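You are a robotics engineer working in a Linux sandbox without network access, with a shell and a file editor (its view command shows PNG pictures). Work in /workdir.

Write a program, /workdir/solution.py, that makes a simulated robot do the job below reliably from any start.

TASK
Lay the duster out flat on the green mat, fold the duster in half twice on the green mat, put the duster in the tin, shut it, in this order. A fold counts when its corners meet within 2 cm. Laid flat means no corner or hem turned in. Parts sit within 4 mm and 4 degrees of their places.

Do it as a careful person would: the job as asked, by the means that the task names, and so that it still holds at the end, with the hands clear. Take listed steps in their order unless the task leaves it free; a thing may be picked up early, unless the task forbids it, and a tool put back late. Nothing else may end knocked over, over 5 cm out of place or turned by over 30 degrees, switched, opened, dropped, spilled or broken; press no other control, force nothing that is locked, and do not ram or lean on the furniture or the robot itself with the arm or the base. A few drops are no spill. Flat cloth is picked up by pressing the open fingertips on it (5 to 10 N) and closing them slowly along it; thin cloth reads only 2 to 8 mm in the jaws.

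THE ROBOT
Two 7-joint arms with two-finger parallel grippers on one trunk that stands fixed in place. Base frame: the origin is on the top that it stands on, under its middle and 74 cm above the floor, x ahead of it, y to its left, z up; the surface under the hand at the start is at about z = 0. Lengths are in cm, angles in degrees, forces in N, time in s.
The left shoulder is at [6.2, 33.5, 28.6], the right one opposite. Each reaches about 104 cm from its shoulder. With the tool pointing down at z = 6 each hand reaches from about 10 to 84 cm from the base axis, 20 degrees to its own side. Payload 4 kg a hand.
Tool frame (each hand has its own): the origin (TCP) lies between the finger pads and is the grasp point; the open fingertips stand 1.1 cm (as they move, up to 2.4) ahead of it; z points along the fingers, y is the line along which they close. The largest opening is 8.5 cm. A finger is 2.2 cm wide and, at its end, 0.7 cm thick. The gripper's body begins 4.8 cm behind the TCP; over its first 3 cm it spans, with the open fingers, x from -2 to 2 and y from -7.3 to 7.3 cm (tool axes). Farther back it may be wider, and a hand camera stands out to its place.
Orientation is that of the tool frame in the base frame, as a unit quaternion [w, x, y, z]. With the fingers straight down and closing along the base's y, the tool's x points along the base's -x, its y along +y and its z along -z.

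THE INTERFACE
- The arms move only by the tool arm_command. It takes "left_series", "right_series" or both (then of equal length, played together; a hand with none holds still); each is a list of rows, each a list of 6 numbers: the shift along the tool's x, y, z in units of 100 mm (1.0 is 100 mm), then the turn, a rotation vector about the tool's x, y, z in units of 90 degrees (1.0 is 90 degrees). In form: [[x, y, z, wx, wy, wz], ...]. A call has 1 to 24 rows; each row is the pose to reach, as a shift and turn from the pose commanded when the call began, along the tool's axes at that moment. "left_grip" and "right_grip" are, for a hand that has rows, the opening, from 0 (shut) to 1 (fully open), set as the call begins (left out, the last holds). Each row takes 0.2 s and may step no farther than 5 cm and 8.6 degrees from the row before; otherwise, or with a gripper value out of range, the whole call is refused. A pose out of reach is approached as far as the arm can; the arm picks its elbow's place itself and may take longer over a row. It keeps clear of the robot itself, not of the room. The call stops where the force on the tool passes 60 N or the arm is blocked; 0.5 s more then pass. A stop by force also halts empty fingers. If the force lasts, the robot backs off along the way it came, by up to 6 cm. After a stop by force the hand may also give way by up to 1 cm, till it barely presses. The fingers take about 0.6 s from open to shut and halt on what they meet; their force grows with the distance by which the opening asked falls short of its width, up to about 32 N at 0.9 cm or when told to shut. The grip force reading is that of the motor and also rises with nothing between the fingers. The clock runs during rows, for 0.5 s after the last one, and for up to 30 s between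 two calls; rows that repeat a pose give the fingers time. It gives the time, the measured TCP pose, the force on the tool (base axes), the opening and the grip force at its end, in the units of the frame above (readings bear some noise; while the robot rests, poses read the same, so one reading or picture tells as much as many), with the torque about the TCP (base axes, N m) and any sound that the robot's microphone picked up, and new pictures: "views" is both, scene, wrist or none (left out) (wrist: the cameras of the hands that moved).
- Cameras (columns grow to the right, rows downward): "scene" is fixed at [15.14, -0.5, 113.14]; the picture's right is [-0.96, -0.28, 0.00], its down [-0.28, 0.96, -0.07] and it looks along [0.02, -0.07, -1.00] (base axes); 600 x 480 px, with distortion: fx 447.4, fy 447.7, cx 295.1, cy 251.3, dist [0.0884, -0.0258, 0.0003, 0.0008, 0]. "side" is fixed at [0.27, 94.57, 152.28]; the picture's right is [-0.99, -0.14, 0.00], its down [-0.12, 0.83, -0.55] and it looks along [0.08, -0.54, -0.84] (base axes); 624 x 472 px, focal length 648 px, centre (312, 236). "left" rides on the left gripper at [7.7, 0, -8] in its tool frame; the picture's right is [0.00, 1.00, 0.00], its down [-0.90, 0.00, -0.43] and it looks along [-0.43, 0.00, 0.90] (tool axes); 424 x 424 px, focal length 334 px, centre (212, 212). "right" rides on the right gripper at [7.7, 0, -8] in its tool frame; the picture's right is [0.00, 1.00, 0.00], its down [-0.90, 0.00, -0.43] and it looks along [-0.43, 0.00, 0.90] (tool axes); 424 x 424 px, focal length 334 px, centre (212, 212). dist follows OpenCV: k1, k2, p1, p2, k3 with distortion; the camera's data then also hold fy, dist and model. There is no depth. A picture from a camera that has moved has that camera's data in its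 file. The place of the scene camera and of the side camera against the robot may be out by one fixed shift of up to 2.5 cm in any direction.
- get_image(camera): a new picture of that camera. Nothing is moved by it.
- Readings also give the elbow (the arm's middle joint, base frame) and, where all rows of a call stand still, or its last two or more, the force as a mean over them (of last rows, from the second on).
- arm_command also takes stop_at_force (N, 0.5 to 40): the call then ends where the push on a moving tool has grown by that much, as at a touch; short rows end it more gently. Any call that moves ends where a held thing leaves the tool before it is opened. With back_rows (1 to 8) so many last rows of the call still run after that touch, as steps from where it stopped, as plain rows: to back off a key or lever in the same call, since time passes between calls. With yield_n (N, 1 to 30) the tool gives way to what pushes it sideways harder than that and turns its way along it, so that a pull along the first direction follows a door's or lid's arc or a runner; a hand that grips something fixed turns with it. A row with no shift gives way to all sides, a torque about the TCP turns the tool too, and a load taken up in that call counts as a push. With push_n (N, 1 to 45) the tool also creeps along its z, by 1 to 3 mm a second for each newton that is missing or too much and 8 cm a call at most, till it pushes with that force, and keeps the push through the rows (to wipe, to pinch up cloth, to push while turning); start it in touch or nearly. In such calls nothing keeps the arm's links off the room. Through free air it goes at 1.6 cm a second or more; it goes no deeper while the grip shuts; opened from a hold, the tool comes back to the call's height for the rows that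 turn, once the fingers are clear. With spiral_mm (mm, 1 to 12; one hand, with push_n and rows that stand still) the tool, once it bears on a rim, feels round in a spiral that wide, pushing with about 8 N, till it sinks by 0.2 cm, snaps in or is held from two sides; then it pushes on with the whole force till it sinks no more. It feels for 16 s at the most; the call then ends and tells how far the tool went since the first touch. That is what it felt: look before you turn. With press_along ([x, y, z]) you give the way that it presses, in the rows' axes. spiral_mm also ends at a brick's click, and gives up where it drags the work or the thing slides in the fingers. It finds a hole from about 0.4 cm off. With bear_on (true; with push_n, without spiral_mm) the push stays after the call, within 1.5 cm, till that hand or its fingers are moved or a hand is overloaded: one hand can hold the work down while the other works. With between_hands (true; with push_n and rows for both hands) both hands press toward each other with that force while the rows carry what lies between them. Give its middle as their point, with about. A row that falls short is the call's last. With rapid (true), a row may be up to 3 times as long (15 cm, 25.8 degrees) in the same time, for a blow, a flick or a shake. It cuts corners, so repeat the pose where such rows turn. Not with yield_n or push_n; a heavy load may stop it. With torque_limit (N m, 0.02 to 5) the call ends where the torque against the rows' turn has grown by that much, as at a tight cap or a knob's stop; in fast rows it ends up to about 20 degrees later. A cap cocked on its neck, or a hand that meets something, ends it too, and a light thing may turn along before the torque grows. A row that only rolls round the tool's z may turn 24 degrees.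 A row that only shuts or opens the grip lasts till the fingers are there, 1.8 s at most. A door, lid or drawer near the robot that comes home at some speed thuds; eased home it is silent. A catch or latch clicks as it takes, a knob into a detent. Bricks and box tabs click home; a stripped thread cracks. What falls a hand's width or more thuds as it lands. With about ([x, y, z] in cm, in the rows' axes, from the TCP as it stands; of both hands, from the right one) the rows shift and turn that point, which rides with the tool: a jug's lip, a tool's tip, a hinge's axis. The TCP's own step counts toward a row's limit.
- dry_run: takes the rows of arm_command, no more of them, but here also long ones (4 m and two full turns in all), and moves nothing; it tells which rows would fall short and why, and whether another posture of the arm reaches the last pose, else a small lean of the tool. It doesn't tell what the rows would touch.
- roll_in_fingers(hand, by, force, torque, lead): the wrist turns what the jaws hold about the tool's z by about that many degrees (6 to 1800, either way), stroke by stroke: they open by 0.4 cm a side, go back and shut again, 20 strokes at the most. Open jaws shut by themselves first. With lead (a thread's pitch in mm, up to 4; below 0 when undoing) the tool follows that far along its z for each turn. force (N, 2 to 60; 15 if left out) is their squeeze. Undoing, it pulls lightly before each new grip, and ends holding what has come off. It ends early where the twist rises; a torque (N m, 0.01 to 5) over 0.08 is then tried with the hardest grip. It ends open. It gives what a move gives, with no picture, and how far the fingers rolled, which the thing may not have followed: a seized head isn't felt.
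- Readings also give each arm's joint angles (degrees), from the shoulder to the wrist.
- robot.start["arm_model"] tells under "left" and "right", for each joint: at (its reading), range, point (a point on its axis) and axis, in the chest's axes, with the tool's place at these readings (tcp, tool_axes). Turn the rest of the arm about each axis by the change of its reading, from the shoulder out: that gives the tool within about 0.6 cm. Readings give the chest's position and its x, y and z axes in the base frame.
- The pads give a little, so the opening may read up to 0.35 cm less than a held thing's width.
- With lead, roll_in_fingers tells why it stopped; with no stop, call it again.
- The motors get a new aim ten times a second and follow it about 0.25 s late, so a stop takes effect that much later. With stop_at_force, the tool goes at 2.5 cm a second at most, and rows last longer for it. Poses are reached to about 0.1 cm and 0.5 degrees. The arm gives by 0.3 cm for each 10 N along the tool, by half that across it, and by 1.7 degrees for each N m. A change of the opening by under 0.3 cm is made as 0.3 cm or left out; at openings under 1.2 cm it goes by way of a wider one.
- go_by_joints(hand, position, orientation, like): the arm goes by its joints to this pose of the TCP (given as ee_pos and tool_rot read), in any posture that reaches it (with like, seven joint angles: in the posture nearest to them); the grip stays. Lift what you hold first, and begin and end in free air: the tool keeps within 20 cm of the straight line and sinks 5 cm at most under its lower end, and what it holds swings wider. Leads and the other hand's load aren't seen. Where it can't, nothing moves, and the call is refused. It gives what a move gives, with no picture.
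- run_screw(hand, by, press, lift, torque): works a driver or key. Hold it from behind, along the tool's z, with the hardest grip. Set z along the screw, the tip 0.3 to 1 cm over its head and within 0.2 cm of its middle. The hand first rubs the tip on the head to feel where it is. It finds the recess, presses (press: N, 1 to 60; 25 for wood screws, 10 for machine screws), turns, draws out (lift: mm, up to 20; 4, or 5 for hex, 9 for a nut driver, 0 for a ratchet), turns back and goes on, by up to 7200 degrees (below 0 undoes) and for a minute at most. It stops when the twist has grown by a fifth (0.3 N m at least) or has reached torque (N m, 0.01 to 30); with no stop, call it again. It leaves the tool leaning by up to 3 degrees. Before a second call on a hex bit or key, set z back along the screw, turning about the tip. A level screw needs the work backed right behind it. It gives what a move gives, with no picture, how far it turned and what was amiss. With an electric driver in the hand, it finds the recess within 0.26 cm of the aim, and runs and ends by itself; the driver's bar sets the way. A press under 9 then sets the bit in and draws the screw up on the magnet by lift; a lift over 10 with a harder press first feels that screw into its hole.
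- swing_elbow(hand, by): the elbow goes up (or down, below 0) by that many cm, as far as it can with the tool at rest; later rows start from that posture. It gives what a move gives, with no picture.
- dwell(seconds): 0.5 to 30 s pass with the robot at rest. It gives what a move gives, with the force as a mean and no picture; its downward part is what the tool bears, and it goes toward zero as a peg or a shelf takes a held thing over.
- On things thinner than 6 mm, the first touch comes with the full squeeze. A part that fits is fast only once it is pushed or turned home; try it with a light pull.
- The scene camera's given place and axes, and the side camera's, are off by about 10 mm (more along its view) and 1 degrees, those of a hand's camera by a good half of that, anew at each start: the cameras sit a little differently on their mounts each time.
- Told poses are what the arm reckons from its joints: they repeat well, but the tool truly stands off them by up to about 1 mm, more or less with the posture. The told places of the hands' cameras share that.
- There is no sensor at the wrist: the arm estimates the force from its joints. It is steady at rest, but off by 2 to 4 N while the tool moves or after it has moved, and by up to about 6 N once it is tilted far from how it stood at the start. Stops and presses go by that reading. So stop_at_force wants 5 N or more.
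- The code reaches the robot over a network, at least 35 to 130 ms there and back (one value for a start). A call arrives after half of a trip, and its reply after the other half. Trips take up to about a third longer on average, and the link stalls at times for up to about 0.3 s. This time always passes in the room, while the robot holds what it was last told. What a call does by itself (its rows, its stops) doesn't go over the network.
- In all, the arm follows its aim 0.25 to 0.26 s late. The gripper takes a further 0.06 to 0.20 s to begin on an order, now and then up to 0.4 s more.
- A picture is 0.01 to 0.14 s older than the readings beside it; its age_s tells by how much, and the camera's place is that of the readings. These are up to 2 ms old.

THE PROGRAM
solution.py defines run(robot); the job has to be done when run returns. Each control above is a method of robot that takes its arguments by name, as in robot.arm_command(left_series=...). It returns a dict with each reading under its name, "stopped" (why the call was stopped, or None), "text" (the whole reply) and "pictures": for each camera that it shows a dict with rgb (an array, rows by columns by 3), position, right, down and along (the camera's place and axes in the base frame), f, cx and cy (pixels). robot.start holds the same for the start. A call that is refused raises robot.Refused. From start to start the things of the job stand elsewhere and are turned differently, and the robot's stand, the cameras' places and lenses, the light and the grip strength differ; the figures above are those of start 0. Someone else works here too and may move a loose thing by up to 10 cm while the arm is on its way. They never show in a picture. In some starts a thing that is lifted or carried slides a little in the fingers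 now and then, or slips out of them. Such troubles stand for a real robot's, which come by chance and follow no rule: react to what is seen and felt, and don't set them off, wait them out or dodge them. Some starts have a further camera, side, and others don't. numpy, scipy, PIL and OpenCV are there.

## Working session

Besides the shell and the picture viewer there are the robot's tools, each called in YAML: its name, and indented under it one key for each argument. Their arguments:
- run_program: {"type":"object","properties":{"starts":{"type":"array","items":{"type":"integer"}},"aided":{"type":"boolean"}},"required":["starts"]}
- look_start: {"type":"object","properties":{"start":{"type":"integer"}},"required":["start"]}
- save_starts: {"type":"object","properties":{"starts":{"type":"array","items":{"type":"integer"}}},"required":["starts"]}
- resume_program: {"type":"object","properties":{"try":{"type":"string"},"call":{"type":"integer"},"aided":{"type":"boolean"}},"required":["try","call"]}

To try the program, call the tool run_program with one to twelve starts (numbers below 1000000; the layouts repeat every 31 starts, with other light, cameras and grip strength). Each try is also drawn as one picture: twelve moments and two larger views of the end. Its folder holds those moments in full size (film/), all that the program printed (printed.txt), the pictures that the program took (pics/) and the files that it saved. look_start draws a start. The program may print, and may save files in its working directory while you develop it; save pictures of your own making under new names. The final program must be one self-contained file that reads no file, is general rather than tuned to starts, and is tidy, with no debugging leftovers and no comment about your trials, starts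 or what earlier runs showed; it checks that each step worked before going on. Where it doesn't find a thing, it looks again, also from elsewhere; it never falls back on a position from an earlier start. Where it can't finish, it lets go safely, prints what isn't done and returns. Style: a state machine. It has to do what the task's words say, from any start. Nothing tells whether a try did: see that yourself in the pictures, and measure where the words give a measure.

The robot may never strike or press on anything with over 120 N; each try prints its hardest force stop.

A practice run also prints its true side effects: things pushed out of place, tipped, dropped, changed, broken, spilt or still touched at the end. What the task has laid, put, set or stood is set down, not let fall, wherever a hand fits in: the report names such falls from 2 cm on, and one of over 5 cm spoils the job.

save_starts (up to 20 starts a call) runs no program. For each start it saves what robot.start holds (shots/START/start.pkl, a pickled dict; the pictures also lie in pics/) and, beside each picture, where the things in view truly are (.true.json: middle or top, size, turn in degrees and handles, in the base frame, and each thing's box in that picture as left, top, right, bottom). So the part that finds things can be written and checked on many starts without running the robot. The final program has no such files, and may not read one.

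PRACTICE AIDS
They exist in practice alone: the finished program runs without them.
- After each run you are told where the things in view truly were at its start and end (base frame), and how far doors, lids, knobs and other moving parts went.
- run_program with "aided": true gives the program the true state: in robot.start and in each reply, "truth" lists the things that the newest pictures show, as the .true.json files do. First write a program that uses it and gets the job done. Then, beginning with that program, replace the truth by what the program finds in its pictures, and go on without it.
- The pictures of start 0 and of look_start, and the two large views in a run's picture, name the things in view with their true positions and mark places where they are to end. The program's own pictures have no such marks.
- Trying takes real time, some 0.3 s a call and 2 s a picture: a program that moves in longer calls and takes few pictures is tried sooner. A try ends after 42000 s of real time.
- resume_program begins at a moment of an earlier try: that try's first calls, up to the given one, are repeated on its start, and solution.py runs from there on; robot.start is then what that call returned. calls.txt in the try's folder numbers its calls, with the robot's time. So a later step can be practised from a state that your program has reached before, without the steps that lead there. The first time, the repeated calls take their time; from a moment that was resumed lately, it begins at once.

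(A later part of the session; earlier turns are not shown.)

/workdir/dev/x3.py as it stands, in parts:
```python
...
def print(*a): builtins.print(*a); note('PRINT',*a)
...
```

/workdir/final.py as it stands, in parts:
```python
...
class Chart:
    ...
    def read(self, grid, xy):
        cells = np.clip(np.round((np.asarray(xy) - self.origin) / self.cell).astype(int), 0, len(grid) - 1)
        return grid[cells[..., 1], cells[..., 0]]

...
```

```bash
cd /workdir; cat dev/cloth.py dev/eyes.py dev/scene.py; cat t15.py t16.py
```

```text
# ---------------------------------------------------------------- the duster's outline

SIDE = 27.8
DIAGONAL = 39.1
RIM_STEP = 0.1


class Tip:
    """A point of the outline that juts out; quality tells how much it looks like a plain corner."""

    def __init__(self, place, inward, quality):
        self.place, self.inward, self.quality = place, inward, quality


def line_through(points):
    """Middle of points and their direction, from the first to the last."""
    middle = points.mean(0)
    along = np.linalg.svd(points - middle, full_matrices=False)[2][0]
    return middle, along * np.sign(along @ (points[-1] - points[0]))


def cross(a, b):
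    return a[..., 0] * b[..., 1] - a[..., 1] * b[..., 0]


class Outline(Chart):
    """The duster as seen from above: its rim, anticlockwise in even steps, and its tips."""

    def __init__(self, sights, centre, reach, z=0.3):
        super().__init__(sights, "yellow", centre, reach, RIM_STEP, z)
        self.keep_largest(RIM_STEP)
        self.tips, self.open = [], np.zeros(len(self.rim), bool)
        if self.area > 4:
            rim = gaussian_filter1d(self.rim[::-1], 1.5, axis=0, mode="wrap")
            walked = np.r_[0, np.linalg.norm(np.diff(rim, axis=0), axis=1).cumsum()]
            self.rim = np.c_[tuple(np.interp(np.arange(0, walked[-1], RIM_STEP), walked, c) for c in rim.T)]
            self.open = self.read(cv2.erode(np.uint8(self.seen | self.mask), self.disc(0.4), borderValue=0), self.rim) > 0
            self.centre = self.xy[self.mask].mean(0)
            self.find_tips()

    def stretch(self, first, last):
        return np.arange(first, last) % len(self.rim)

    def find_tips(self):
        before, after = self.rim - np.roll(self.rim, 12, 0), np.roll(self.rim, -12, 0) - self.rim
        turn = np.degrees(np.arctan2(cross(before, after), (before * after).sum(1)))
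        for i in np.flatnonzero((turn > 32) & (turn == maximum_filter1d(turn, 25, mode="wrap"))):
            if not self.open[self.stretch(i - 20, i + 20)].all():
                continue
            (a, to_tip), (b, away) = (line_through(self.rim[self.stretch(i + k, i + k + 17)]) for k in (-21, 5))
            angle = 180 - np.degrees(np.arctan2(cross(to_tip, away), to_tip @ away))
            apex = a + to_tip * cross(b - a, away) / max(cross(to_tip, away), 0.2)
            blunt = np.linalg.norm(self.rim[self.stretch(i - 5, i + 6)] - apex, axis=1).min()
            quality = np.exp(-((angle - 88) / 26)**2 - (max(blunt - 0.2, 0) / 0.3)**2)
            self.tips.append(Tip(apex if blunt < 0.4 else self.rim[i], heading(away - to_tip), quality))

    def fit(self, size):
        """The rectangle of a size whose sides follow most of the outline without cutting through it."""
        rim, half = self.rim[self.open | (self.open.sum() < 30)][::3], np.asarray(size) / 2
        tries = []
        for yaw in range(0, 180, 2):
            axes = np.array([unit(yaw), unit(yaw + 90)])
            along = self.rim @ axes.T
            tries += [Rect(np.array(c) @ axes, yaw, size) for c in product(*zip(along.min(0) + half, along.max(0) - half))]
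        gaps = np.array([rect.outside(rim) for rect in tries])
        best = tries[(np.exp(-(gaps / 0.5)**2) - 2 * (gaps > 0.8)).sum(1).argmax()]
        v = least_squares(lambda v: Rect(v[:2], v[2], size).outside(rim), np.r_[best.centre, best.yaw],
                          loss="cauchy", f_scale=0.3, max_nfev=20).x
        return Rect(v[:2], v[2], size)

    def tip_near(self, place, within):
        """The most corner-like tip near a place, if there is one."""
        return max((t for t in self.tips if dist(t.place, place) < within), key=lambda t: t.quality, default=None)

    def corner_tips(self, rect):
        """The tips at a rectangle's corners; where none is seen, the corner or the outline's nearest point stands in."""
        tips = []
        for k, corner in enumerate(rect.corners()):
            tip, gaps = self.tip_near(corner, 3.5), np.linalg.norm(self.rim - corner, axis=1)
            place = tip.place if tip else self.rim[gaps.argmin()] if self.open[gaps.argmin()] else corner
            tips.append(Tip(place, rect.yaw + 225 + 90 * k, tip.quality + 0.01 if tip else 0))
        return tips

    def share(self, rect):
        """The duster's area against a rectangle's, counting what is hidden of the rectangle as covered."""
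        hidden = ~self.seen & ~self.mask & (rect.outside(self.xy) < 0)
        return (self.area + hidden.sum() * self.cell**2) / rect.size.prod()

    def farthest(self, direction):
        """The point of the outline that lies farthest in a direction."""
        place = self.rim[(self.rim @ unit(direction)).argmax()]
        return Tip(place, heading(self.centre - place), 0)

    def rim_toward(self, place, direction):
        """Where a line from a place inside the outline leaves it."""
        offsets = self.rim - place
        return self.rim[(offsets @ unit(direction) / np.linalg.norm(offsets, axis=1)).argmax()]

    def misfit(self, rect):
        """How far (cm) the outline falls short of a rectangle at the most, and how far it juts out of it."""
        gaps = rect.outside(self.rim[self.open])
        return -gaps.min(initial=0), gaps.max(initial=0)

    def flaws(self, tips):
        """By how much (cm) the diagonals between four tips fall short, and the outline bulges beyond them."""
        corners = np.array([tip.place for tip in tips])
        sides = np.roll(corners, -1, 0) - corners
        beyond = cross(self.rim[self.open][:, None] - corners, sides) / np.maximum(np.linalg.norm(sides, axis=1), 1)
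        return DIAGONAL - np.linalg.norm(corners[:2] - corners[2:], axis=1).min(), beyond.max(initial=0)

    def differs(self, earlier):
        """Whether this outline, as far as it is seen, is not where an earlier one was."""
        rims = [self.rim[self.open][::5], earlier.rim[earlier.open][::5]]
        rims[1] = rims[1][self.read(cv2.erode(np.uint8(self.seen), self.disc(1.0)), rims[1]) > 0]
        rims[0] = rims[0][earlier.read(cv2.erode(np.uint8(earlier.seen), self.disc(1.0)), rims[0]) > 0]
        if not len(self.rim):
            return True
        gaps = np.hstack([np.linalg.norm(a[:, None] - b[::3], axis=-1).min(1) for a, b in zip(rims, (earlier.rim, self.rim))])
        return len(gaps) > 0 and np.mean(gaps > 1.5) > 0.35


# ---------------------------------------------------------------- looking

class Eyes:
    """Takes pictures, from wherever a thing can be seen best."""

    def __init__(self, robot, arms):
        self.robot, self.arms = robot, arms
        self.gains = {name: white_gains(p["rgb"]) for name, p in robot.start["pictures"].items()}
        self.fixes = {name: np.zeros(6) for name in self.gains}

    def hiding(self, but=None):
        """Balls round the robot's parts, except for one hand."""
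        parts = [FIXED_BALLS]
        for hand in HANDS:
            centres, radii = self.arms.balls(hand)
            first = len(HAND_BALLS) if hand == but else 0
            parts.append((centres[0, first:], radii[first:]))
        return np.vstack([c for c, _ in parts]), np.hstack([r for _, r in parts])

    def snap(self, camera, close=False):
        if camera in HANDS:
            self.arms.hold([camera], 1, views="wrist")
            picture, opening = self.arms.reading["pictures"][camera], self.arms.width(camera)
        else:
            picture, opening = self.robot.get_image(camera=camera)["pictures"][camera], None
        return Sight(picture, self.gains[camera], self.fixes[camera], ((), ()) if close else self.hiding(camera), opening)

    def viewpoint(self, hand, xy, height, reach, yaw=None):
        """The pose from which a hand's camera best sees a round place on the table."""
        poses = np.array([pose((0, 0), 0, y, lean, y) for y in range(0, 360, 15) for lean in (-32, -20, -8, 4, 16)])
        tcp, rot = frames(poses)
        eye, aim = tcp + rot @ CAMERA_PLACE, rot @ CAMERA_AIM
        wanted = np.r_[xy[:2], 0] + aim * height / aim[:, 2:]
        poses[:, :3] = wanted - eye
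        poses = unwound(hand, poses)
        ring = np.array([np.r_[xy[:2] + reach * unit(a), 0] for a in range(0, 360, 30)])
        other = self.arms.balls(OTHER[hand])
        centres, radii = np.vstack([FIXED_BALLS[0], other[0][0]]), np.r_[FIXED_BALLS[1], other[1]]
        hidden = [np.mean([(rod_distance(centres, e, p) < radii).any() for p in ring]) for e in wanted]
        here = self.arms.where(hand)
        turn = abs(poses[:, 3] - here[3]) / 150 if yaw is None else abs(nearest(poses[:, 3], yaw) - yaw) / 30
        cost = (2 * np.maximum(SAFE_GAP + 1 - room_for(hand, poses, self.arms.boxes, other), 0) + turn
                + 3 * np.array(hidden) + np.degrees(np.arccos(-aim[:, 2])) / 20
                + np.maximum(abs(posture(hand, poses)[0][:, 6]) - 130, 0) / 10)
        return poses[cost.argmin()]

    def look(self, hand, xy, height, reach=10.0, yaw=None):
        self.arms.travel(hand, self.viewpoint(hand, xy, height, reach, yaw), grip={hand: FULL_OPENING})
        return self.snap(hand)


# ---------------------------------------------------------------- the things

PARK = {"left": pose((20, 62), 26, 60), "right": pose((46, -36), 24, 0)}
ROOM = [Rect((115, 0), 0, (100, 400), 200), Rect((0, -111), 0, (400, 100), 200), Rect((50, 92), 0, (28, 100), 32)]
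SEARCH = np.array([(36, -20), (42, 4), (30, -40), (18, -14), (24, 18)], float)
TIN_SIDE, TIN_HEIGHT, TIN_WALL = 18.6, 5.0, 0.5
LID_HEIGHT = 1.5


class Scene:
    """Finds the things and keeps where they were last seen."""

    def __init__(self, arms, eyes):
        self.arms, self.eyes = arms, eyes
        self.mat = self.tin = self.lid = self.duster = None
        self.mind()

    def mind(self, *boxes):
        """Sets which boxes the arms keep clear of, besides the room."""
        self.arms.boxes = ROOM + list(boxes)

    def park(self, hand):
        if dist(self.arms.where(hand)[:3], PARK[hand][:3]) > 2:
            self.arms.travel(hand, unwound(hand, PARK[hand]))

    def overview(self, colour, least):
        """A colour's largest patch on the work top, from the fixed camera, if need be with the arms aside."""
        for aside in ((), HANDS):
            for hand in aside:
                self.park(hand)
            chart = Chart([self.eyes.snap("scene")], colour, (25, -10), 48, 0.5).keep_largest(2.0)
            if chart.area > least:
                return chart
        return None

    def find_mat(self):
        """Finds the mat, and by it how the hand cameras sit on their mounts."""
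        seen = self.overview("green", 700)
        if seen is None:
            raise Trouble("the mat is not in sight")
        rough = bounding(seen.rim, 0.2)
        corner = max(rough.corners(), key=lambda c: c[0] - c[1])
        near = corner + (rough.centre - corner) * 0.35
        views = {"left": ((near, 32, 8, -140), (near, 26, 8, 50), (rough.centre, 56, 18, -40)),
                 "right": ((rough.centre, 56, 18, 70), (near, 26, 8, -30), (near, 32, 8, 170))}
        sights = []
        for hand, places in views.items():
            self.park(OTHER[hand])
            sights += [(hand, self.eyes.look(hand, *place)) for place in places]
        wide = Chart([sights[2][1], sights[3][1]], "green", rough.centre, 35, 0.4).keep_largest(1.5)
        if wide.area < 700:
            raise Trouble("the mat is not in sight")
        mat, fixes = calibrate(sights, bounding(wide.rim, 0.2))
        self.mat = mat.facing(0)
        self.eyes.fixes.update(fixes)

    def find_boxes(self):
        """Finds the tin and its lid, from as many places as that takes."""
        self.park("left")
        sights = []
        for place in SEARCH:
            sights.append(self.eyes.look("right", place, 62, 20))
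            found = {knob: square for square, knob in find_squares(sights, TIN_SIDE, (30, -15), 45, 0.45)}
            if len(found) == 2:
                self.tin, self.lid = fit_box(sights, found[False], TIN_HEIGHT)[0], fit_box(sights, found[True], LID_HEIGHT)[0]
                return self.mind(self.tin, self.lid)
        raise Trouble("the tin and its lid are not both in sight")

    def measure(self, box):
        """Looks closely at a box that was seen before, and follows it if it has been moved."""
        self.park("left")
        for turn in (None, None, 120):
            sight = self.eyes.look("right", box.centre, 32 + box.top, 12, turn and self.arms.where("right")[3] + turn)
            before = box.centre
            if self.follow(box, [sight]) > 0.6 and dist(box.centre, before) < 4:
                return sight
        self.tin = self.lid = None
        raise Trouble("the tin or its lid is not where it was")

    @staticmethod
    def follow(box, sights):
        """Fits a box's place to sights; gives the share of its outline that they bear out."""
        guesses = [box] + [square for square, _ in find_squares(sights, TIN_SIDE, box.centre, 13, 0.15)[:1]]
        fit, share = max((fit_box(sights, guess, box.top) for guess in guesses), key=lambda f: f[1])
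        if share > 0.25:
            box.centre, box.yaw = fit.centre, nearest(fit.yaw, box.yaw, 90)
        return share

    def find_duster(self):
        """The duster's outline, from as many places as it takes to see nearly all of it."""
        if self.duster is None:
            seen = self.overview("yellow", 40)
            self.duster = SEARCH[0] if seen is None else seen.rim.mean(0)
        hand = "left" if self.duster[1] < -8 and self.duster[0] < 25 else "right"
        self.park(OTHER[hand])
        sights, places = [], list(SEARCH)
        while len(sights) < 3 and places:
            yaw = self.arms.where(hand)[3] + 110 if sights else None
            sights.append(self.eyes.look(hand, self.duster, 48, 16, yaw))
            outline = Outline(sights, self.duster, 30)
            if outline.area < 60:
                sights, self.duster = [], places.pop(0)
                continue
            self.duster = outline.centre
            if outline.open.mean() > 0.95:
                break
        if not sights:
            self.duster = None
            raise Trouble("the duster is not in sight")
        return outline

    def support(self, xy):
        """The height of what cloth lies on at a place."""
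        return self.lid.top if self.lid.outside(xy) < 1 else 0.0
# flat states of a run index: truth vs measured
from t13 import *
idx=sys.argv[1]; lo=float(sys.argv[2]) if len(sys.argv)>2 else .92
for run in sorted(glob.glob(f'runs/{idx}_start*'),key=lambda s:int(s.split('start')[1])):
    run=run[5:]; L=open(f'runs/{run}/log.txt').read().split('\n'); acts={}; n=0; cur=None
    for l in L:
        m=re.match(r'(\d+) \w+ t=',l)
        if m and "'wrist'" in l: n=int(m[1])
        if l.startswith('== find_duster'): cur=n; acts[cur]=[]
        if cur and re.match(r'>> (drag|lay|smooth|place|W\d|\w*wipe|iron|peel)|STATE fold_once',l): acts[cur].append(l.split()[1])
    for n,S,t in looks(run):
        if not t or t['lies_open']<lo: continue
        o=Outline(S,t['centre'][:2],30); sh=o.fit((SIDE,SIDE)); tips=o.corner_tips(sh); sl,bu=o.flaws(tips)
        C=np.array(t['own_corners']); d=np.sort([dist(C[0,:2],C[2,:2]),dist(C[1,:2],C[3,:2])]); sides=np.linalg.norm((C-np.roll(C,1,0))[:,:2],axis=1)
        print(f"{run[9:]}.{n} {t['lies_open']} d{d.round(1)} s{sides.min():.1f} z{C[:,2]} top{t['top_z']} | sh {o.share(sh):.3f} slack {sl:.1f} bulge {bu:.1f} q{[round(float(x.quality),1) for x in tips]}",*acts.get(n,[]))
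# pinches (width/force) and troubles per run
import sys,re,glob
for run in sorted(glob.glob(f'runs/{sys.argv[1]}_start*'),key=lambda s:int(s.split('start')[1])):
    out=[];last={};n=0;act=''
    for l in open(run+'/log.txt'):
        m=re.match(r'(\d+) \w+ t=',l)
        if m:
            n=int(m[1])
            if 'left the tool' in l: out.append(f'LEFT@{n}')
            if 'out of reach' in l: out.append(f'REACH@{n}')
            if 'blocked' in l: out.append(f'BLOCK@{n}')
        m=re.match(r'    ([lr]) .* w (\S+) (\S+)',l)
        if m: last[m[1]]=f'{float(m[2]):.2f}/{float(m[3]):.0f}'
        m=re.match(r'>> (drag|lay|V\d)|STATE (fold_once|stow|fold_twice)',l)
        if m: out.append('|'+(m[1] or m[2]))
        if l.startswith('== pinch'): h=l.split()[3][0]; out.append(h+last[h])
        if l.startswith('PRINT'): out.append(f'!{n}:'+l.split(':')[-1].strip()[-22:].replace(' ','_'))
    print(run[9:],*out)
```

```bash
cd /workdir; cat > t18.py <<'E'
import sys,glob,re,ast,numpy as np,itertools
for d in sorted(glob.glob(f'runs/{sys.argv[1]}_start*'),key=lambda s:int(s.split('start')[-1])):
    L=open(d+'/log.txt').read().split('\n'); out=[]; T=None; st=None
    for l in L:
        if l.startswith('STATE'): st=l.split()[1]; n=l.split()[4]; pend=True
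        if l.startswith('    T'):
            T=np.array(ast.literal_eval(l[6:l.index(' top')])); op=float(l.split('open ')[1].split()[0]); top=float(l.split('top ')[1].split()[0])
            if pend and st in('fold_twice','check_folds','check_tin'):
                pend=False
                D=np.linalg.norm(T[:,None]-T,axis=-1)
                if st=='fold_twice': 
                    s=np.sort(D[np.triu_indices(4,1)])[:2]; out.append(f'f1@{n} {s.round(1)}')
                else: out.append(f'{st}@{n} max{D.max():.1f} xy{np.linalg.norm((T[:,None]-T)[...,:2],axis=-1).max():.1f} z{T[:,2].tolist()} top{top}')
        if l.startswith('STATE fold_once'): out.append(f'flat@{n} {op} z{T[:,2].tolist()}')
        if l.startswith('== tilt_onto'): out.append('   tilt '+l.split('->')[1])
        if l.startswith('>> S') : out.append(l[3:])
        if l.startswith('== pinch') and st in('fold_twice','stow'): out.append('   pinch '+l.split('->')[1]+' w'+w)
        if re.match(r'    [lr] \[',l): w=l.split(' w ')[1].split()[0]
        if l.startswith('PRINT') and 'ENOUGH' not in l: out.append(l)
    print(d); print('  '+'\n  '.join(out))
E
python3 t18.py 032
```

```text
Traceback (most recent call last):
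  File "/workdir/t18.py", line 8, in <module>
    if pend and st in('fold_twice','check_folds','check_tin'):
       ^^^^
NameError: name 'pend' is not defined
```

```bash
cd /workdir; sed -i 's/out=\[\]; T=None; st=None/out=[]; T=None; st=None; pend=False/' t18.py; python3 t18.py 032; python3 t15.py 032 0.85 | cut -c1-150
```

```text
runs/032_start7
  flat@103 0.98 z[0.3, 1.9, 1.3, 0.3]
  f1@130 [1.4 2.7]
     tilt  0.39
     pinch  True w0.35
     tilt  0.36
     pinch  True w0.43
  check_folds@172 max3.4 xy3.4 z[0.9, 1.8, 1.3, 1.6] top3.4
  S0
     tilt  0.67
     pinch  True w0.47
     tilt  0.62
     pinch  True w0.74
     tilt  0.70
     pinch  True w0.74
  check_tin@258 max3.8 xy3.1 z[0.5, 1.2, 0.5, 2.9] top4.3
runs/032_start9
  flat@136 0.98 z[0.3, 1.7, 1.3, 0.5]
  f1@164 [1.  1.9]
     tilt  0.32
     pinch  True w0.43
  check_folds@188 max2.5 xy2.0 z[0.9, 1.8, 1.5, 2.4] top2.4
  S1
     tilt  0.60
     pinch  True w0.68
     tilt  0.65
     pinch  True w0.43
     tilt  0.76
     pinch  True w0.51
  check_tin@268 max2.9 xy2.4 z[0.5, 2.2, 2.4, 2.0] top3.1
runs/032_start10
  flat@96 0.99 z[0.5, 0.3, 0.8, 0.3]
  f1@123 [0.3 0.7]
     tilt  0.30
     pinch  True w0.4
     tilt  0.37
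     pinch  True w0.32
     tilt  0.35
     pinch  True w0.44
  check_folds@184 max3.0 xy2.6 z[0.3, 0.4, 1.8, 2.2] top2.5
  S2
     tilt  0.55
     pinch  True w0.51
     tilt  0.63
     pinch  True w0.68
     tilt  0.68
     pinch  True w0.68
  check_tin@264 max4.0 xy4.0 z[0.5, 0.6, 1.2, 1.6] top2.7
runs/032_start11
  flat@111 0.97 z[0.3, 1.5, 1.5, 0.3]
  f1@138 [1.6 1.6]
     tilt  0.34
     pinch  True w0.43
  check_folds@162 max2.4 xy2.0 z[0.4, 1.7, 1.4, 1.8] top2.8
  S3
     pinch  True w0.55
  check_tin@214 max2.4 xy2.0 z[1.4, 1.5, 2.3, 3.7] top4.1
runs/032_start12
  flat@142 1.0 z[0.3, 1.8, 1.2, 0.3]
  f1@169 [1.  1.6]
     tilt  0.38
     pinch  True w0.47
  check_folds@194 max2.3 xy2.2 z[0.3, 0.6, 0.8, 2.3] top2.3
  S0
     tilt  0.53
     pinch  True w1.12
  check_tin@238 max3.2 xy3.2 z[0.5, 0.5, 0.5, 1.2] top2.8
runs/032_start13
  flat@245 0.94 z[0.3, 1.7, 0.3, 1.3]
  f1@272 [0.8 1.2]
     tilt  0.49
     pinch  True w0.24
     tilt  0.54
     pinch  True w0.32
     tilt  0.60
     pinch  True w0.24
  check_folds@331 max22.9 xy22.9 z[0.3, 0.3, 2.5, 1.1] top3.2
runs/032_start16
  PRINT spread: the duster slipped out of the fingers
  flat@123 0.96 z[0.3, 1.7, 1.4, 0.3]
  f1@151 [1.1 2.4]
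     tilt  0.22
     pinch  True w0.27
     tilt  0.37
     pinch  True w0.68
  check_folds@194 max15.5 xy15.5 z[0.5, 2.0, 0.7, 0.3] top4.0
  S2
     tilt  0.65
     pinch  True w0.42
     tilt  0.61
     pinch  True w0.42
     tilt  0.71
     pinch  True w0.42
  check_tin@275 max14.0 xy13.6 z[0.8, 2.3, 1.0, 4.2] top4.6
runs/032_start17
  flat@114 0.99 z[0.3, 1.8, 1.2, 0.3]
  f1@141 [1.2 2.5]
     tilt  0.31
     pinch  True w0.68
  check_folds@166 max4.1 xy4.0 z[0.4, 1.6, 2.1, 1.2] top2.7
  S3
     pinch  True w0.43
  check_tin@208 max3.4 xy3.3 z[0.5, 1.0, 2.5, 2.0] top4.2
runs/032_start18
  flat@109 0.97 z[1.4, 1.1, 1.0, 0.3]
  f1@136 [0.7 1.2]
     tilt  0.29
     pinch  True w0.96
  check_folds@162 max3.4 xy3.4 z[0.3, 0.5, 0.9, 1.1] top3.6
  S0
     tilt  0.74
     pinch  True w0.64
     tilt  0.67
     pinch  True w0.67
     tilt  0.77
     pinch  True w0.67
  check_tin@249 max2.9 xy2.8 z[0.5, 0.5, 0.5, 1.2] top3.1
runs/032_start20
  flat@117 0.97 z[0.9, 1.9, 1.4, 0.5]
  f1@144 [1.8 2.7]
     tilt  0.34
     pinch  True w0.43
  check_folds@169 max6.9 xy5.8 z[0.3, 2.1, 3.3, 3.9] top3.9
  S1
     tilt  0.59
     pinch  True w0.59
     tilt  0.69
     pinch  True w0.59
     tilt  0.76
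     pinch  True w0.59
  check_tin@250 max4.1 xy3.8 z[0.5, 2.4, 2.3, 2.2] top3.6
runs/032_start21
  flat@123 0.97 z[0.6, 0.3, 1.3, 0.3]
  f1@150 [0.3 1.1]
     tilt  0.22
     pinch  True w0.4
     tilt  0.35
     pinch  True w0.4
     tilt  0.38
     pinch  True w0.4
  check_folds@211 max6.0 xy4.1 z[0.3, 0.4, 1.3, 4.6] top4.6
  S2
     tilt  0.64
     pinch  True w0.68
     tilt  0.69
     pinch  True w0.65
     tilt  0.72
     pinch  True w0.68
  check_tin@300 max2.4 xy2.3 z[0.5, 0.7, 1.0, 1.1] top2.7
runs/032_start22
  flat@101 0.97 z[0.9, 1.3, 1.1, 0.3]
  f1@128 [1.3 2.4]
     tilt  0.24
     pinch  True w0.44
  check_folds@153 max3.9 xy3.7 z[0.3, 1.5, 1.3, 1.5] top2.6
  S3
     pinch  True w0.44
  check_tin@195 max4.3 xy3.6 z[0.5, 2.3, 2.6, 2.9] top4.6
7.90 0.99 d[37.4 38.4] s26.4 z[0.3 1.9 1.3 0.1] top1.9 | sh 0.973 slack 1.0 bulge 0.9 q[0.4, 0.9, 0.8, 1.0] place
7.103 0.98 d[37.3 38.2] s26.4 z[0.3 1.9 1.3 0.3] top1.9 | sh 0.977 slack 1.0 bulge 0.9 q[1.0, 0.3, 0.0, 0.9] fold_once
9.99 0.86 d[34.4 36.6] s20.3 z[0.3 1.6 1.3 0.3] top3.5 | sh 0.863 slack 4.8 bulge 1.0 q[0.5, 0.0, 0.9, 1.0] smooth
9.109 0.92 d[35.  38.2] s22.5 z[0.3 1.7 1.4 0.2] top2.9 | sh 0.926 slack 4.1 bulge 1.5 q[0.0, 1.0, 0.9, 1.0] smooth
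9.123 0.97 d[37.3 37.4] s26.1 z[0.3 1.7 1.3 0.4] top1.7 | sh 0.957 slack 1.7 bulge 1.0 q[0.3, 0.7, 1.0, 1.0] place
9.136 0.98 d[36.8 38.6] s26.2 z[0.3 1.7 1.3 0.5] top1.7 | sh 0.972 slack 1.5 bulge 0.8 q[0.3, 0.0, 0.9, 1.0] fold_once
10.87 0.98 d[38.4 38.9] s26.7 z[0.5 0.3 0.8 0.1] top1.3 | sh 0.970 slack 0.4 bulge 0.7 q[0.8, 1.0, 1.0, 1.0] place
10.96 0.99 d[38.4 38.9] s27.1 z[0.5 0.3 0.8 0.3] top1.4 | sh 0.982 slack 0.3 bulge 0.4 q[0.9, 1.0, 1.0, 0.9] fold_once
11.102 0.95 d[37.9 38. ] s26.5 z[0.3 1.5 1.5 0.1] top1.7 | sh 0.938 slack 1.0 bulge 0.7 q[1.0, 0.9, 1.0, 1.0] place
11.111 0.97 d[37.7 38.6] s26.6 z[0.3 1.5 1.5 0.3] top1.7 | sh 0.962 slack 1.0 bulge 0.4 q[1.0, 1.0, 0.0, 1.0] fold_once
12.88 0.86 d[35.6 36.3] s22.0 z[0.3 1.2 1.3 0.1] top3.6 | sh 0.854 slack 4.0 bulge 1.4 q[1.0, 0.9, 0.0, 1.0] smooth
12.98 0.89 d[35.7 37.8] s24.2 z[0.3 1.2 1.4 0.3] top3.1 | sh 0.895 slack 1.0 bulge 0.6 q[1.0, 0.0, 1.0, 1.0] smooth
12.109 0.9 d[36.  37.4] s24.0 z[0.3 1.2 1.3 0.1] top3.2 | sh 0.889 slack 3.2 bulge 0.9 q[1.0, 0.9, 1.0, 0.9] smooth
12.119 0.91 d[36.8 37.4] s24.9 z[0.3 1.2 1.2 0.1] top2.9 | sh 0.910 slack 2.1 bulge 0.6 q[1.0, 0.9, 1.0, 1.0] smooth
12.129 0.95 d[37.1 38.5] s25.2 z[0.3 1.2 1.2 0.1] top2.6 | sh 0.946 slack 1.9 bulge 0.6 q[1.0, 0.9, 1.0, 0.9] place
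12.142 1.0 d[38.3 38.4] s27.0 z[0.3 1.8 1.2 0.3] top1.8 | sh 0.987 slack 0.9 bulge 0.3 q[0.8, 0.0, 1.0, 1.0] fold_once
13.113 0.98 d[38.3 38.6] s26.8 z[0.3 0.3 0.9 0.1] top1.6 | sh 0.974 slack 0.8 bulge 1.0 q[0.6, 0.9, 1.0, 0.8] place
13.127 0.87 d[35.1 35.9] s21.2 z[0.3 0.1 1.1 0.3] top3.7 | sh 0.878 slack 1.8 bulge 0.3 q[0.9, 0.8, 0.0, 0.9] smooth
13.142 0.88 d[35.8 36.1] s21.3 z[0.3 0.1 1.1 0.3] top3.2 | sh 0.901 slack 2.9 bulge 0.9 q[0.0, 0.0, 0.9, 0.9] smooth
13.171 0.87 d[34.5 36.7] s22.5 z[ 0.3 -2.1  1.4  0.3] top3.6 | sh 0.887 slack 2.6 bulge 1.6 q[1.0, 0.0, 0.0, 1.0] lay
13.207 0.9 d[35.6 37.4] s24.1 z[0.3 1.8 1.3 1.4] top2.2 | sh 0.905 slack 3.6 bulge 1.1 q[0.3, 0.9, 0.8, 0.9] smooth
13.217 0.9 d[36.  36.6] s23.9 z[0.3 1.4 0.5 1.1] top2.3 | sh 0.896 slack 2.4 bulge 1.0 q[0.8, 1.0, 0.9, 1.0] smooth
13.227 0.94 d[36.8 37.8] s24.4 z[0.3 1.4 0.3 1.3] top1.7 | sh 0.943 slack 1.7 bulge 0.9 q[0.7, 0.4, 1.0, 0.9] place
13.236 0.93 d[36.6 37.9] s23.7 z[0.3 1.7 0.3 1.3] top2.8 | sh 0.949 slack 2.5 bulge 0.9 q[0.6, 1.0, 0.6, 0.3] place
13.245 0.94 d[37.3 37.6] s24.7 z[0.3 1.7 0.3 1.3] top2.0 | sh 0.953 slack 1.1 bulge 0.6 q[0.6, 1.0, 0.6, 0.9] fold_once
16.110 0.97 d[37.6 38.5] s26.0 z[0.3 1.7 1.4 0.1] top1.7 | sh 0.961 slack 1.4 bulge 0.4 q[1.0, 0.9, 1.0, 0.6] place
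16.123 0.96 d[37.6 38.3] s26.0 z[0.3 1.7 1.4 0.3] top1.7 | sh 0.958 slack 1.5 bulge 0.4 q[1.0, 0.9, 0.0, 0.7] fold_once
17.101 0.99 d[37.4 38.5] s26.3 z[0.3 1.8 1.2 0.1] top1.8 | sh 0.978 slack 1.0 bulge 1.1 q[1.0, 0.3, 1.0, 1.0] place
17.114 0.99 d[37.4 38.3] s26.1 z[0.3 1.8 1.2 0.3] top1.8 | sh 0.977 slack 1.2 bulge 1.2 q[1.0, 0.3, 0.0, 1.0] fold_once
18.99 0.96 d[37.9 38.6] s26.8 z[1.4 1.1 1.  0.1] top1.7 | sh 0.961 slack 0.2 bulge 0.5 q[0.7, 0.8, 0.8, 1.0] place
18.109 0.97 d[37.8 38.8] s26.8 z[1.4 1.1 1.  0.3] top1.7 | sh 0.972 slack 0.2 bulge 0.3 q[0.6, 0.8, 1.0, 0.8] fold_once
20.104 0.98 d[37.7 38.3] s26.3 z[0.9 1.8 1.4 0.3] top1.8 | sh 0.974 slack 0.9 bulge 0.8 q[1.0, 0.4, 1.0, 1.0] place
20.117 0.97 d[37.1 38.1] s26.0 z[0.9 1.9 1.4 0.5] top1.9 | sh 0.972 slack 1.4 bulge 1.0 q[1.0, 0.4, 0.0, 1.0] fold_once
21.88 0.85 d[34.3 36.9] s21.1 z[0.6 0.3 1.6 0.1] top3.7 | sh 0.832 slack 5.6 bulge 1.3 q[1.0, 0.0, 1.0, 1.0] smooth
21.100 0.9 d[35.7 38.2] s22.0 z[0.5 0.3 1.3 0.1] top3.0 | sh 0.894 slack 4.5 bulge 1.2 q[1.0, 0.0, 1.0, 1.0] smooth
21.114 0.96 d[37.  38.8] s24.7 z[0.6 0.3 1.3 0.1] top3.0 | sh 0.927 slack 2.2 bulge 1.0 q[0.9, 1.0, 1.0, 1.0] place
21.123 0.97 d[37.8 38.9] s26.6 z[0.6 0.3 1.3 0.3] top1.6 | sh 0.957 slack 1.4 bulge 0.1 q[1.0, 0.9, 1.0, 1.0] fold_once
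22.91 0.97 d[35.8 38.6] s25.3 z[0.9 1.4 1.1 0.1] top1.9 | sh 0.961 slack 1.8 bulge 1.4 q[0.9, 0.8, 0.9, 0.1] place
22.101 0.97 d[37.  38.4] s26.0 z[0.9 1.3 1.1 0.3] top2.2 | sh 0.975 slack 1.1 bulge 1.2 q[0.9, 0.7, 0.9, 0.1] fold_once
```

```bash
cd /workdir; cat st.py v.py t14.py t13.py | head -120
```

```text
# st.py SIZE COLS run[:from-to] ...: top-down picture at each find_duster, labelled with what followed
from off import *
import pickle,os
size,cols=int(sys.argv[1]),int(sys.argv[2]); cx,cy,reach=map(float,os.environ.get('A','20,14,27').split(',')); ims=[]
for run in sys.argv[3:]:
    lo,hi=0,9999
    if ':' in run: run,r=run.split(':'); lo,hi=map(int,r.split('-'))
    st=pickle.load(open(sorted(glob.glob(f'runs/{run}/state*.pk'))[-1],'rb')); items=[]; n=0; pics=[]; last=None
    for l in open(f'runs/{run}/log.txt'):
        m=re.match(r'(\d+) \w+ t=',l)
        if m:
            n=int(m[1])
            if "'wrist'" in l: pics.append(n)
        if l.startswith('STATE'): pics=[]
        if l.startswith('== find_duster'): last=[pics[-1],[],re.search(r'Outline\((a\S+)',l)[1]]; items.append(last)
        if last and re.match(r'>> (drag|lay|tug|\w+)|STATE (fold|check|stow|put)|PRINT',l) and l.split()[1] not in('take','trail','stretch','release','let_go','move_tin'): last[1].append(l.split()[1][:8] if l[0]!='P' else '!')
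    for n,acts,area in items:
        if not lo<=n<=hi: continue
        d=ld(run,n); r=R0(); r.start=d; a=Arms(r); c=[k for k in d['pictures'] if k in HANDS][0]; p=d['pictures'][c]
        s=Sight(p,st['gains'][c],st['fixes'][c],((),()),a.width(c)); s.rgb=p['rgb']; t={t['name']:t for t in d.get('truth',[])}.get('duster')
        o=Outline([s],(cx,cy) if not t or t['centre'][1]>-8 else t['centre'][:2],reach); o.rim=o.rim[:0]
        ims.append(draw(s,o,t and np.array(t['own_corners']),f"{run[9:]}.{n} {t and t['lies_open']} {area} {' '.join(acts)}",size))
    if os.environ.get('R'):
        while len(ims)%cols: ims.append(0*ims[0])
show(ims,cols)
# v.py cols H run:n:cam ...   (cam: l r s d)
import sys;from ld import *
cols,H=int(sys.argv[1]),int(sys.argv[2]);ims=[];C=dict(l='left',r='right',s='scene',d='side')
run=None
for a in sys.argv[3:]:
    if '_' in a: run=a;continue
    n=int(a.rstrip('lrsd'))
    for c in a.lstrip('0123456789'):
        im=ld(run,n)['pictures'][C[c]]['rgb'][:,:,::-1]
        im=cv2.resize(im,(int(im.shape[1]*H/im.shape[0]),H),interpolation=cv2.INTER_AREA if H<im.shape[0] else cv2.INTER_CUBIC)
        cv2.putText(im,f'{run[:3]}.{run[9:]} {n}{c}',(3,14),0,.5,(0,0,255),1);ims.append(im)
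rows=[np.hstack(ims[i:i+cols]) for i in range(0,len(ims),cols)]
W=max(r.shape[1] for r in rows)
cv2.imwrite('/workdir/m.png',np.vstack([np.pad(r,((0,0),(0,W-r.shape[1]),(0,0))) for r in rows]))
from t13 import *
ims=[]
for a in sys.argv[1:]:
    run,ns=a.split(':'); ns=[int(x) for x in ns.split(',')]
    for n,S,t in looks(run):
        if n not in ns: continue
        C=np.array(t['own_corners']); s=S[-1]
        for i,c in enumerate(C):
            u,v=s.pixels(np.array([[c[0],c[1],0.3]]))[0]
            M=np.float32([[4,0,120-4*u],[0,4,120-4*v]]); im=cv2.warpAffine(s.rgb[:,:,::-1],M,(240,240),flags=cv2.INTER_CUBIC)
            U,V=s.pixels(c[None])[0]; cv2.circle(im,(int(120+4*(U-u)),int(120+4*(V-v))),2,(255,255,255),-1)
            cv2.putText(im,f'{run[9:]}.{n} c{i} z{c[2]} r{dist(c[:2],t["centre"][:2]):.1f}',(3,14),0,.5,(0,0,255),1); ims.append(im)
show(ims,8)
from off import *
import pickle,os
def looks(run):
    st=pickle.load(open(sorted(glob.glob(f'runs/{run}/state*.pk'))[-1],'rb')); n=0; pics=[]
    for l in open(f'runs/{run}/log.txt'):
        m=re.match(r'(\d+) \w+ t=',l)
        if m:
            n=int(m[1])
            if "'wrist'" in l: pics.append(n)
        if l.startswith('STATE'): pics=[]
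        if l.startswith('== find_duster'):
            S=[]
            for k in pics[-3:]:
                d=ld(run,k); r=R0(); r.start=d; a=Arms(r); e=Eyes.__new__(Eyes); e.arms=a; c=[k for k in d['pictures'] if k in HANDS][0]; p=d['pictures'][c]
                s=Sight(p,st['gains'][c],st['fixes'][c],e.hiding(c),a.width(c)); s.rgb=p['rgb']; S.append(s)
            t={t['name']:t for t in d.get('truth',[])}.get('duster')
            yield pics[-1],S,t
if __name__=='__main__':
  rows=[];ims=[]
  for run in sorted(glob.glob('runs/029_start*')):
    run=run[5:]
    for n,S,t in looks(run):
        if not t or t['lies_open']<0.92: continue
        o=Outline(S,t['centre'][:2],30); sh=o.fit((SIDE,SIDE)); tips=o.corner_tips(sh); P=np.array([x.place for x in tips])
        bulge=max(-cv2.pointPolygonTest(np.float32(P),tuple(map(float,p)),True) for p in o.rim[o.open][::3])
        C=np.array(t['own_corners']); d=lambda P:np.array([dist(P[0][:2],P[2][:2]),dist(P[1][:2],P[3][:2])])
        sides=np.linalg.norm(P-np.roll(P,1,0),axis=1)
        rows.append((t['lies_open'],f"{run[9:]}.{n} sh {o.area/SIDE**2:.3f} short {o.misfit(sh)[0]:.1f} bulge {bulge:.1f} diag {np.sort(d(P)).round(1)} side {sides.min():.1f} true {np.sort(d(C)).round(1)} z{C[:,2].max()} top {t['top_z']} shows {sum(o.shows(p,2) for p in P)}"))
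  for r in sorted(rows)[::-1]: print(*r)
```

```bash
cd /workdir; A=22,14,19 python3 st.py 250 8 032_start7:100-400 032_start9:130-400 032_start10:90-400 032_start11:105-400 032_start12:140-400 032_start13:240-400 032_start16:120-400 032_start17:110-400 032_start18:105-400 032_start20:110-400 032_start21:120-400 032_start22:100-400; python3 -c "
import cv2;print(cv2.imread('m.png').shape)"
```

```text
(1500, 2000, 3)
```

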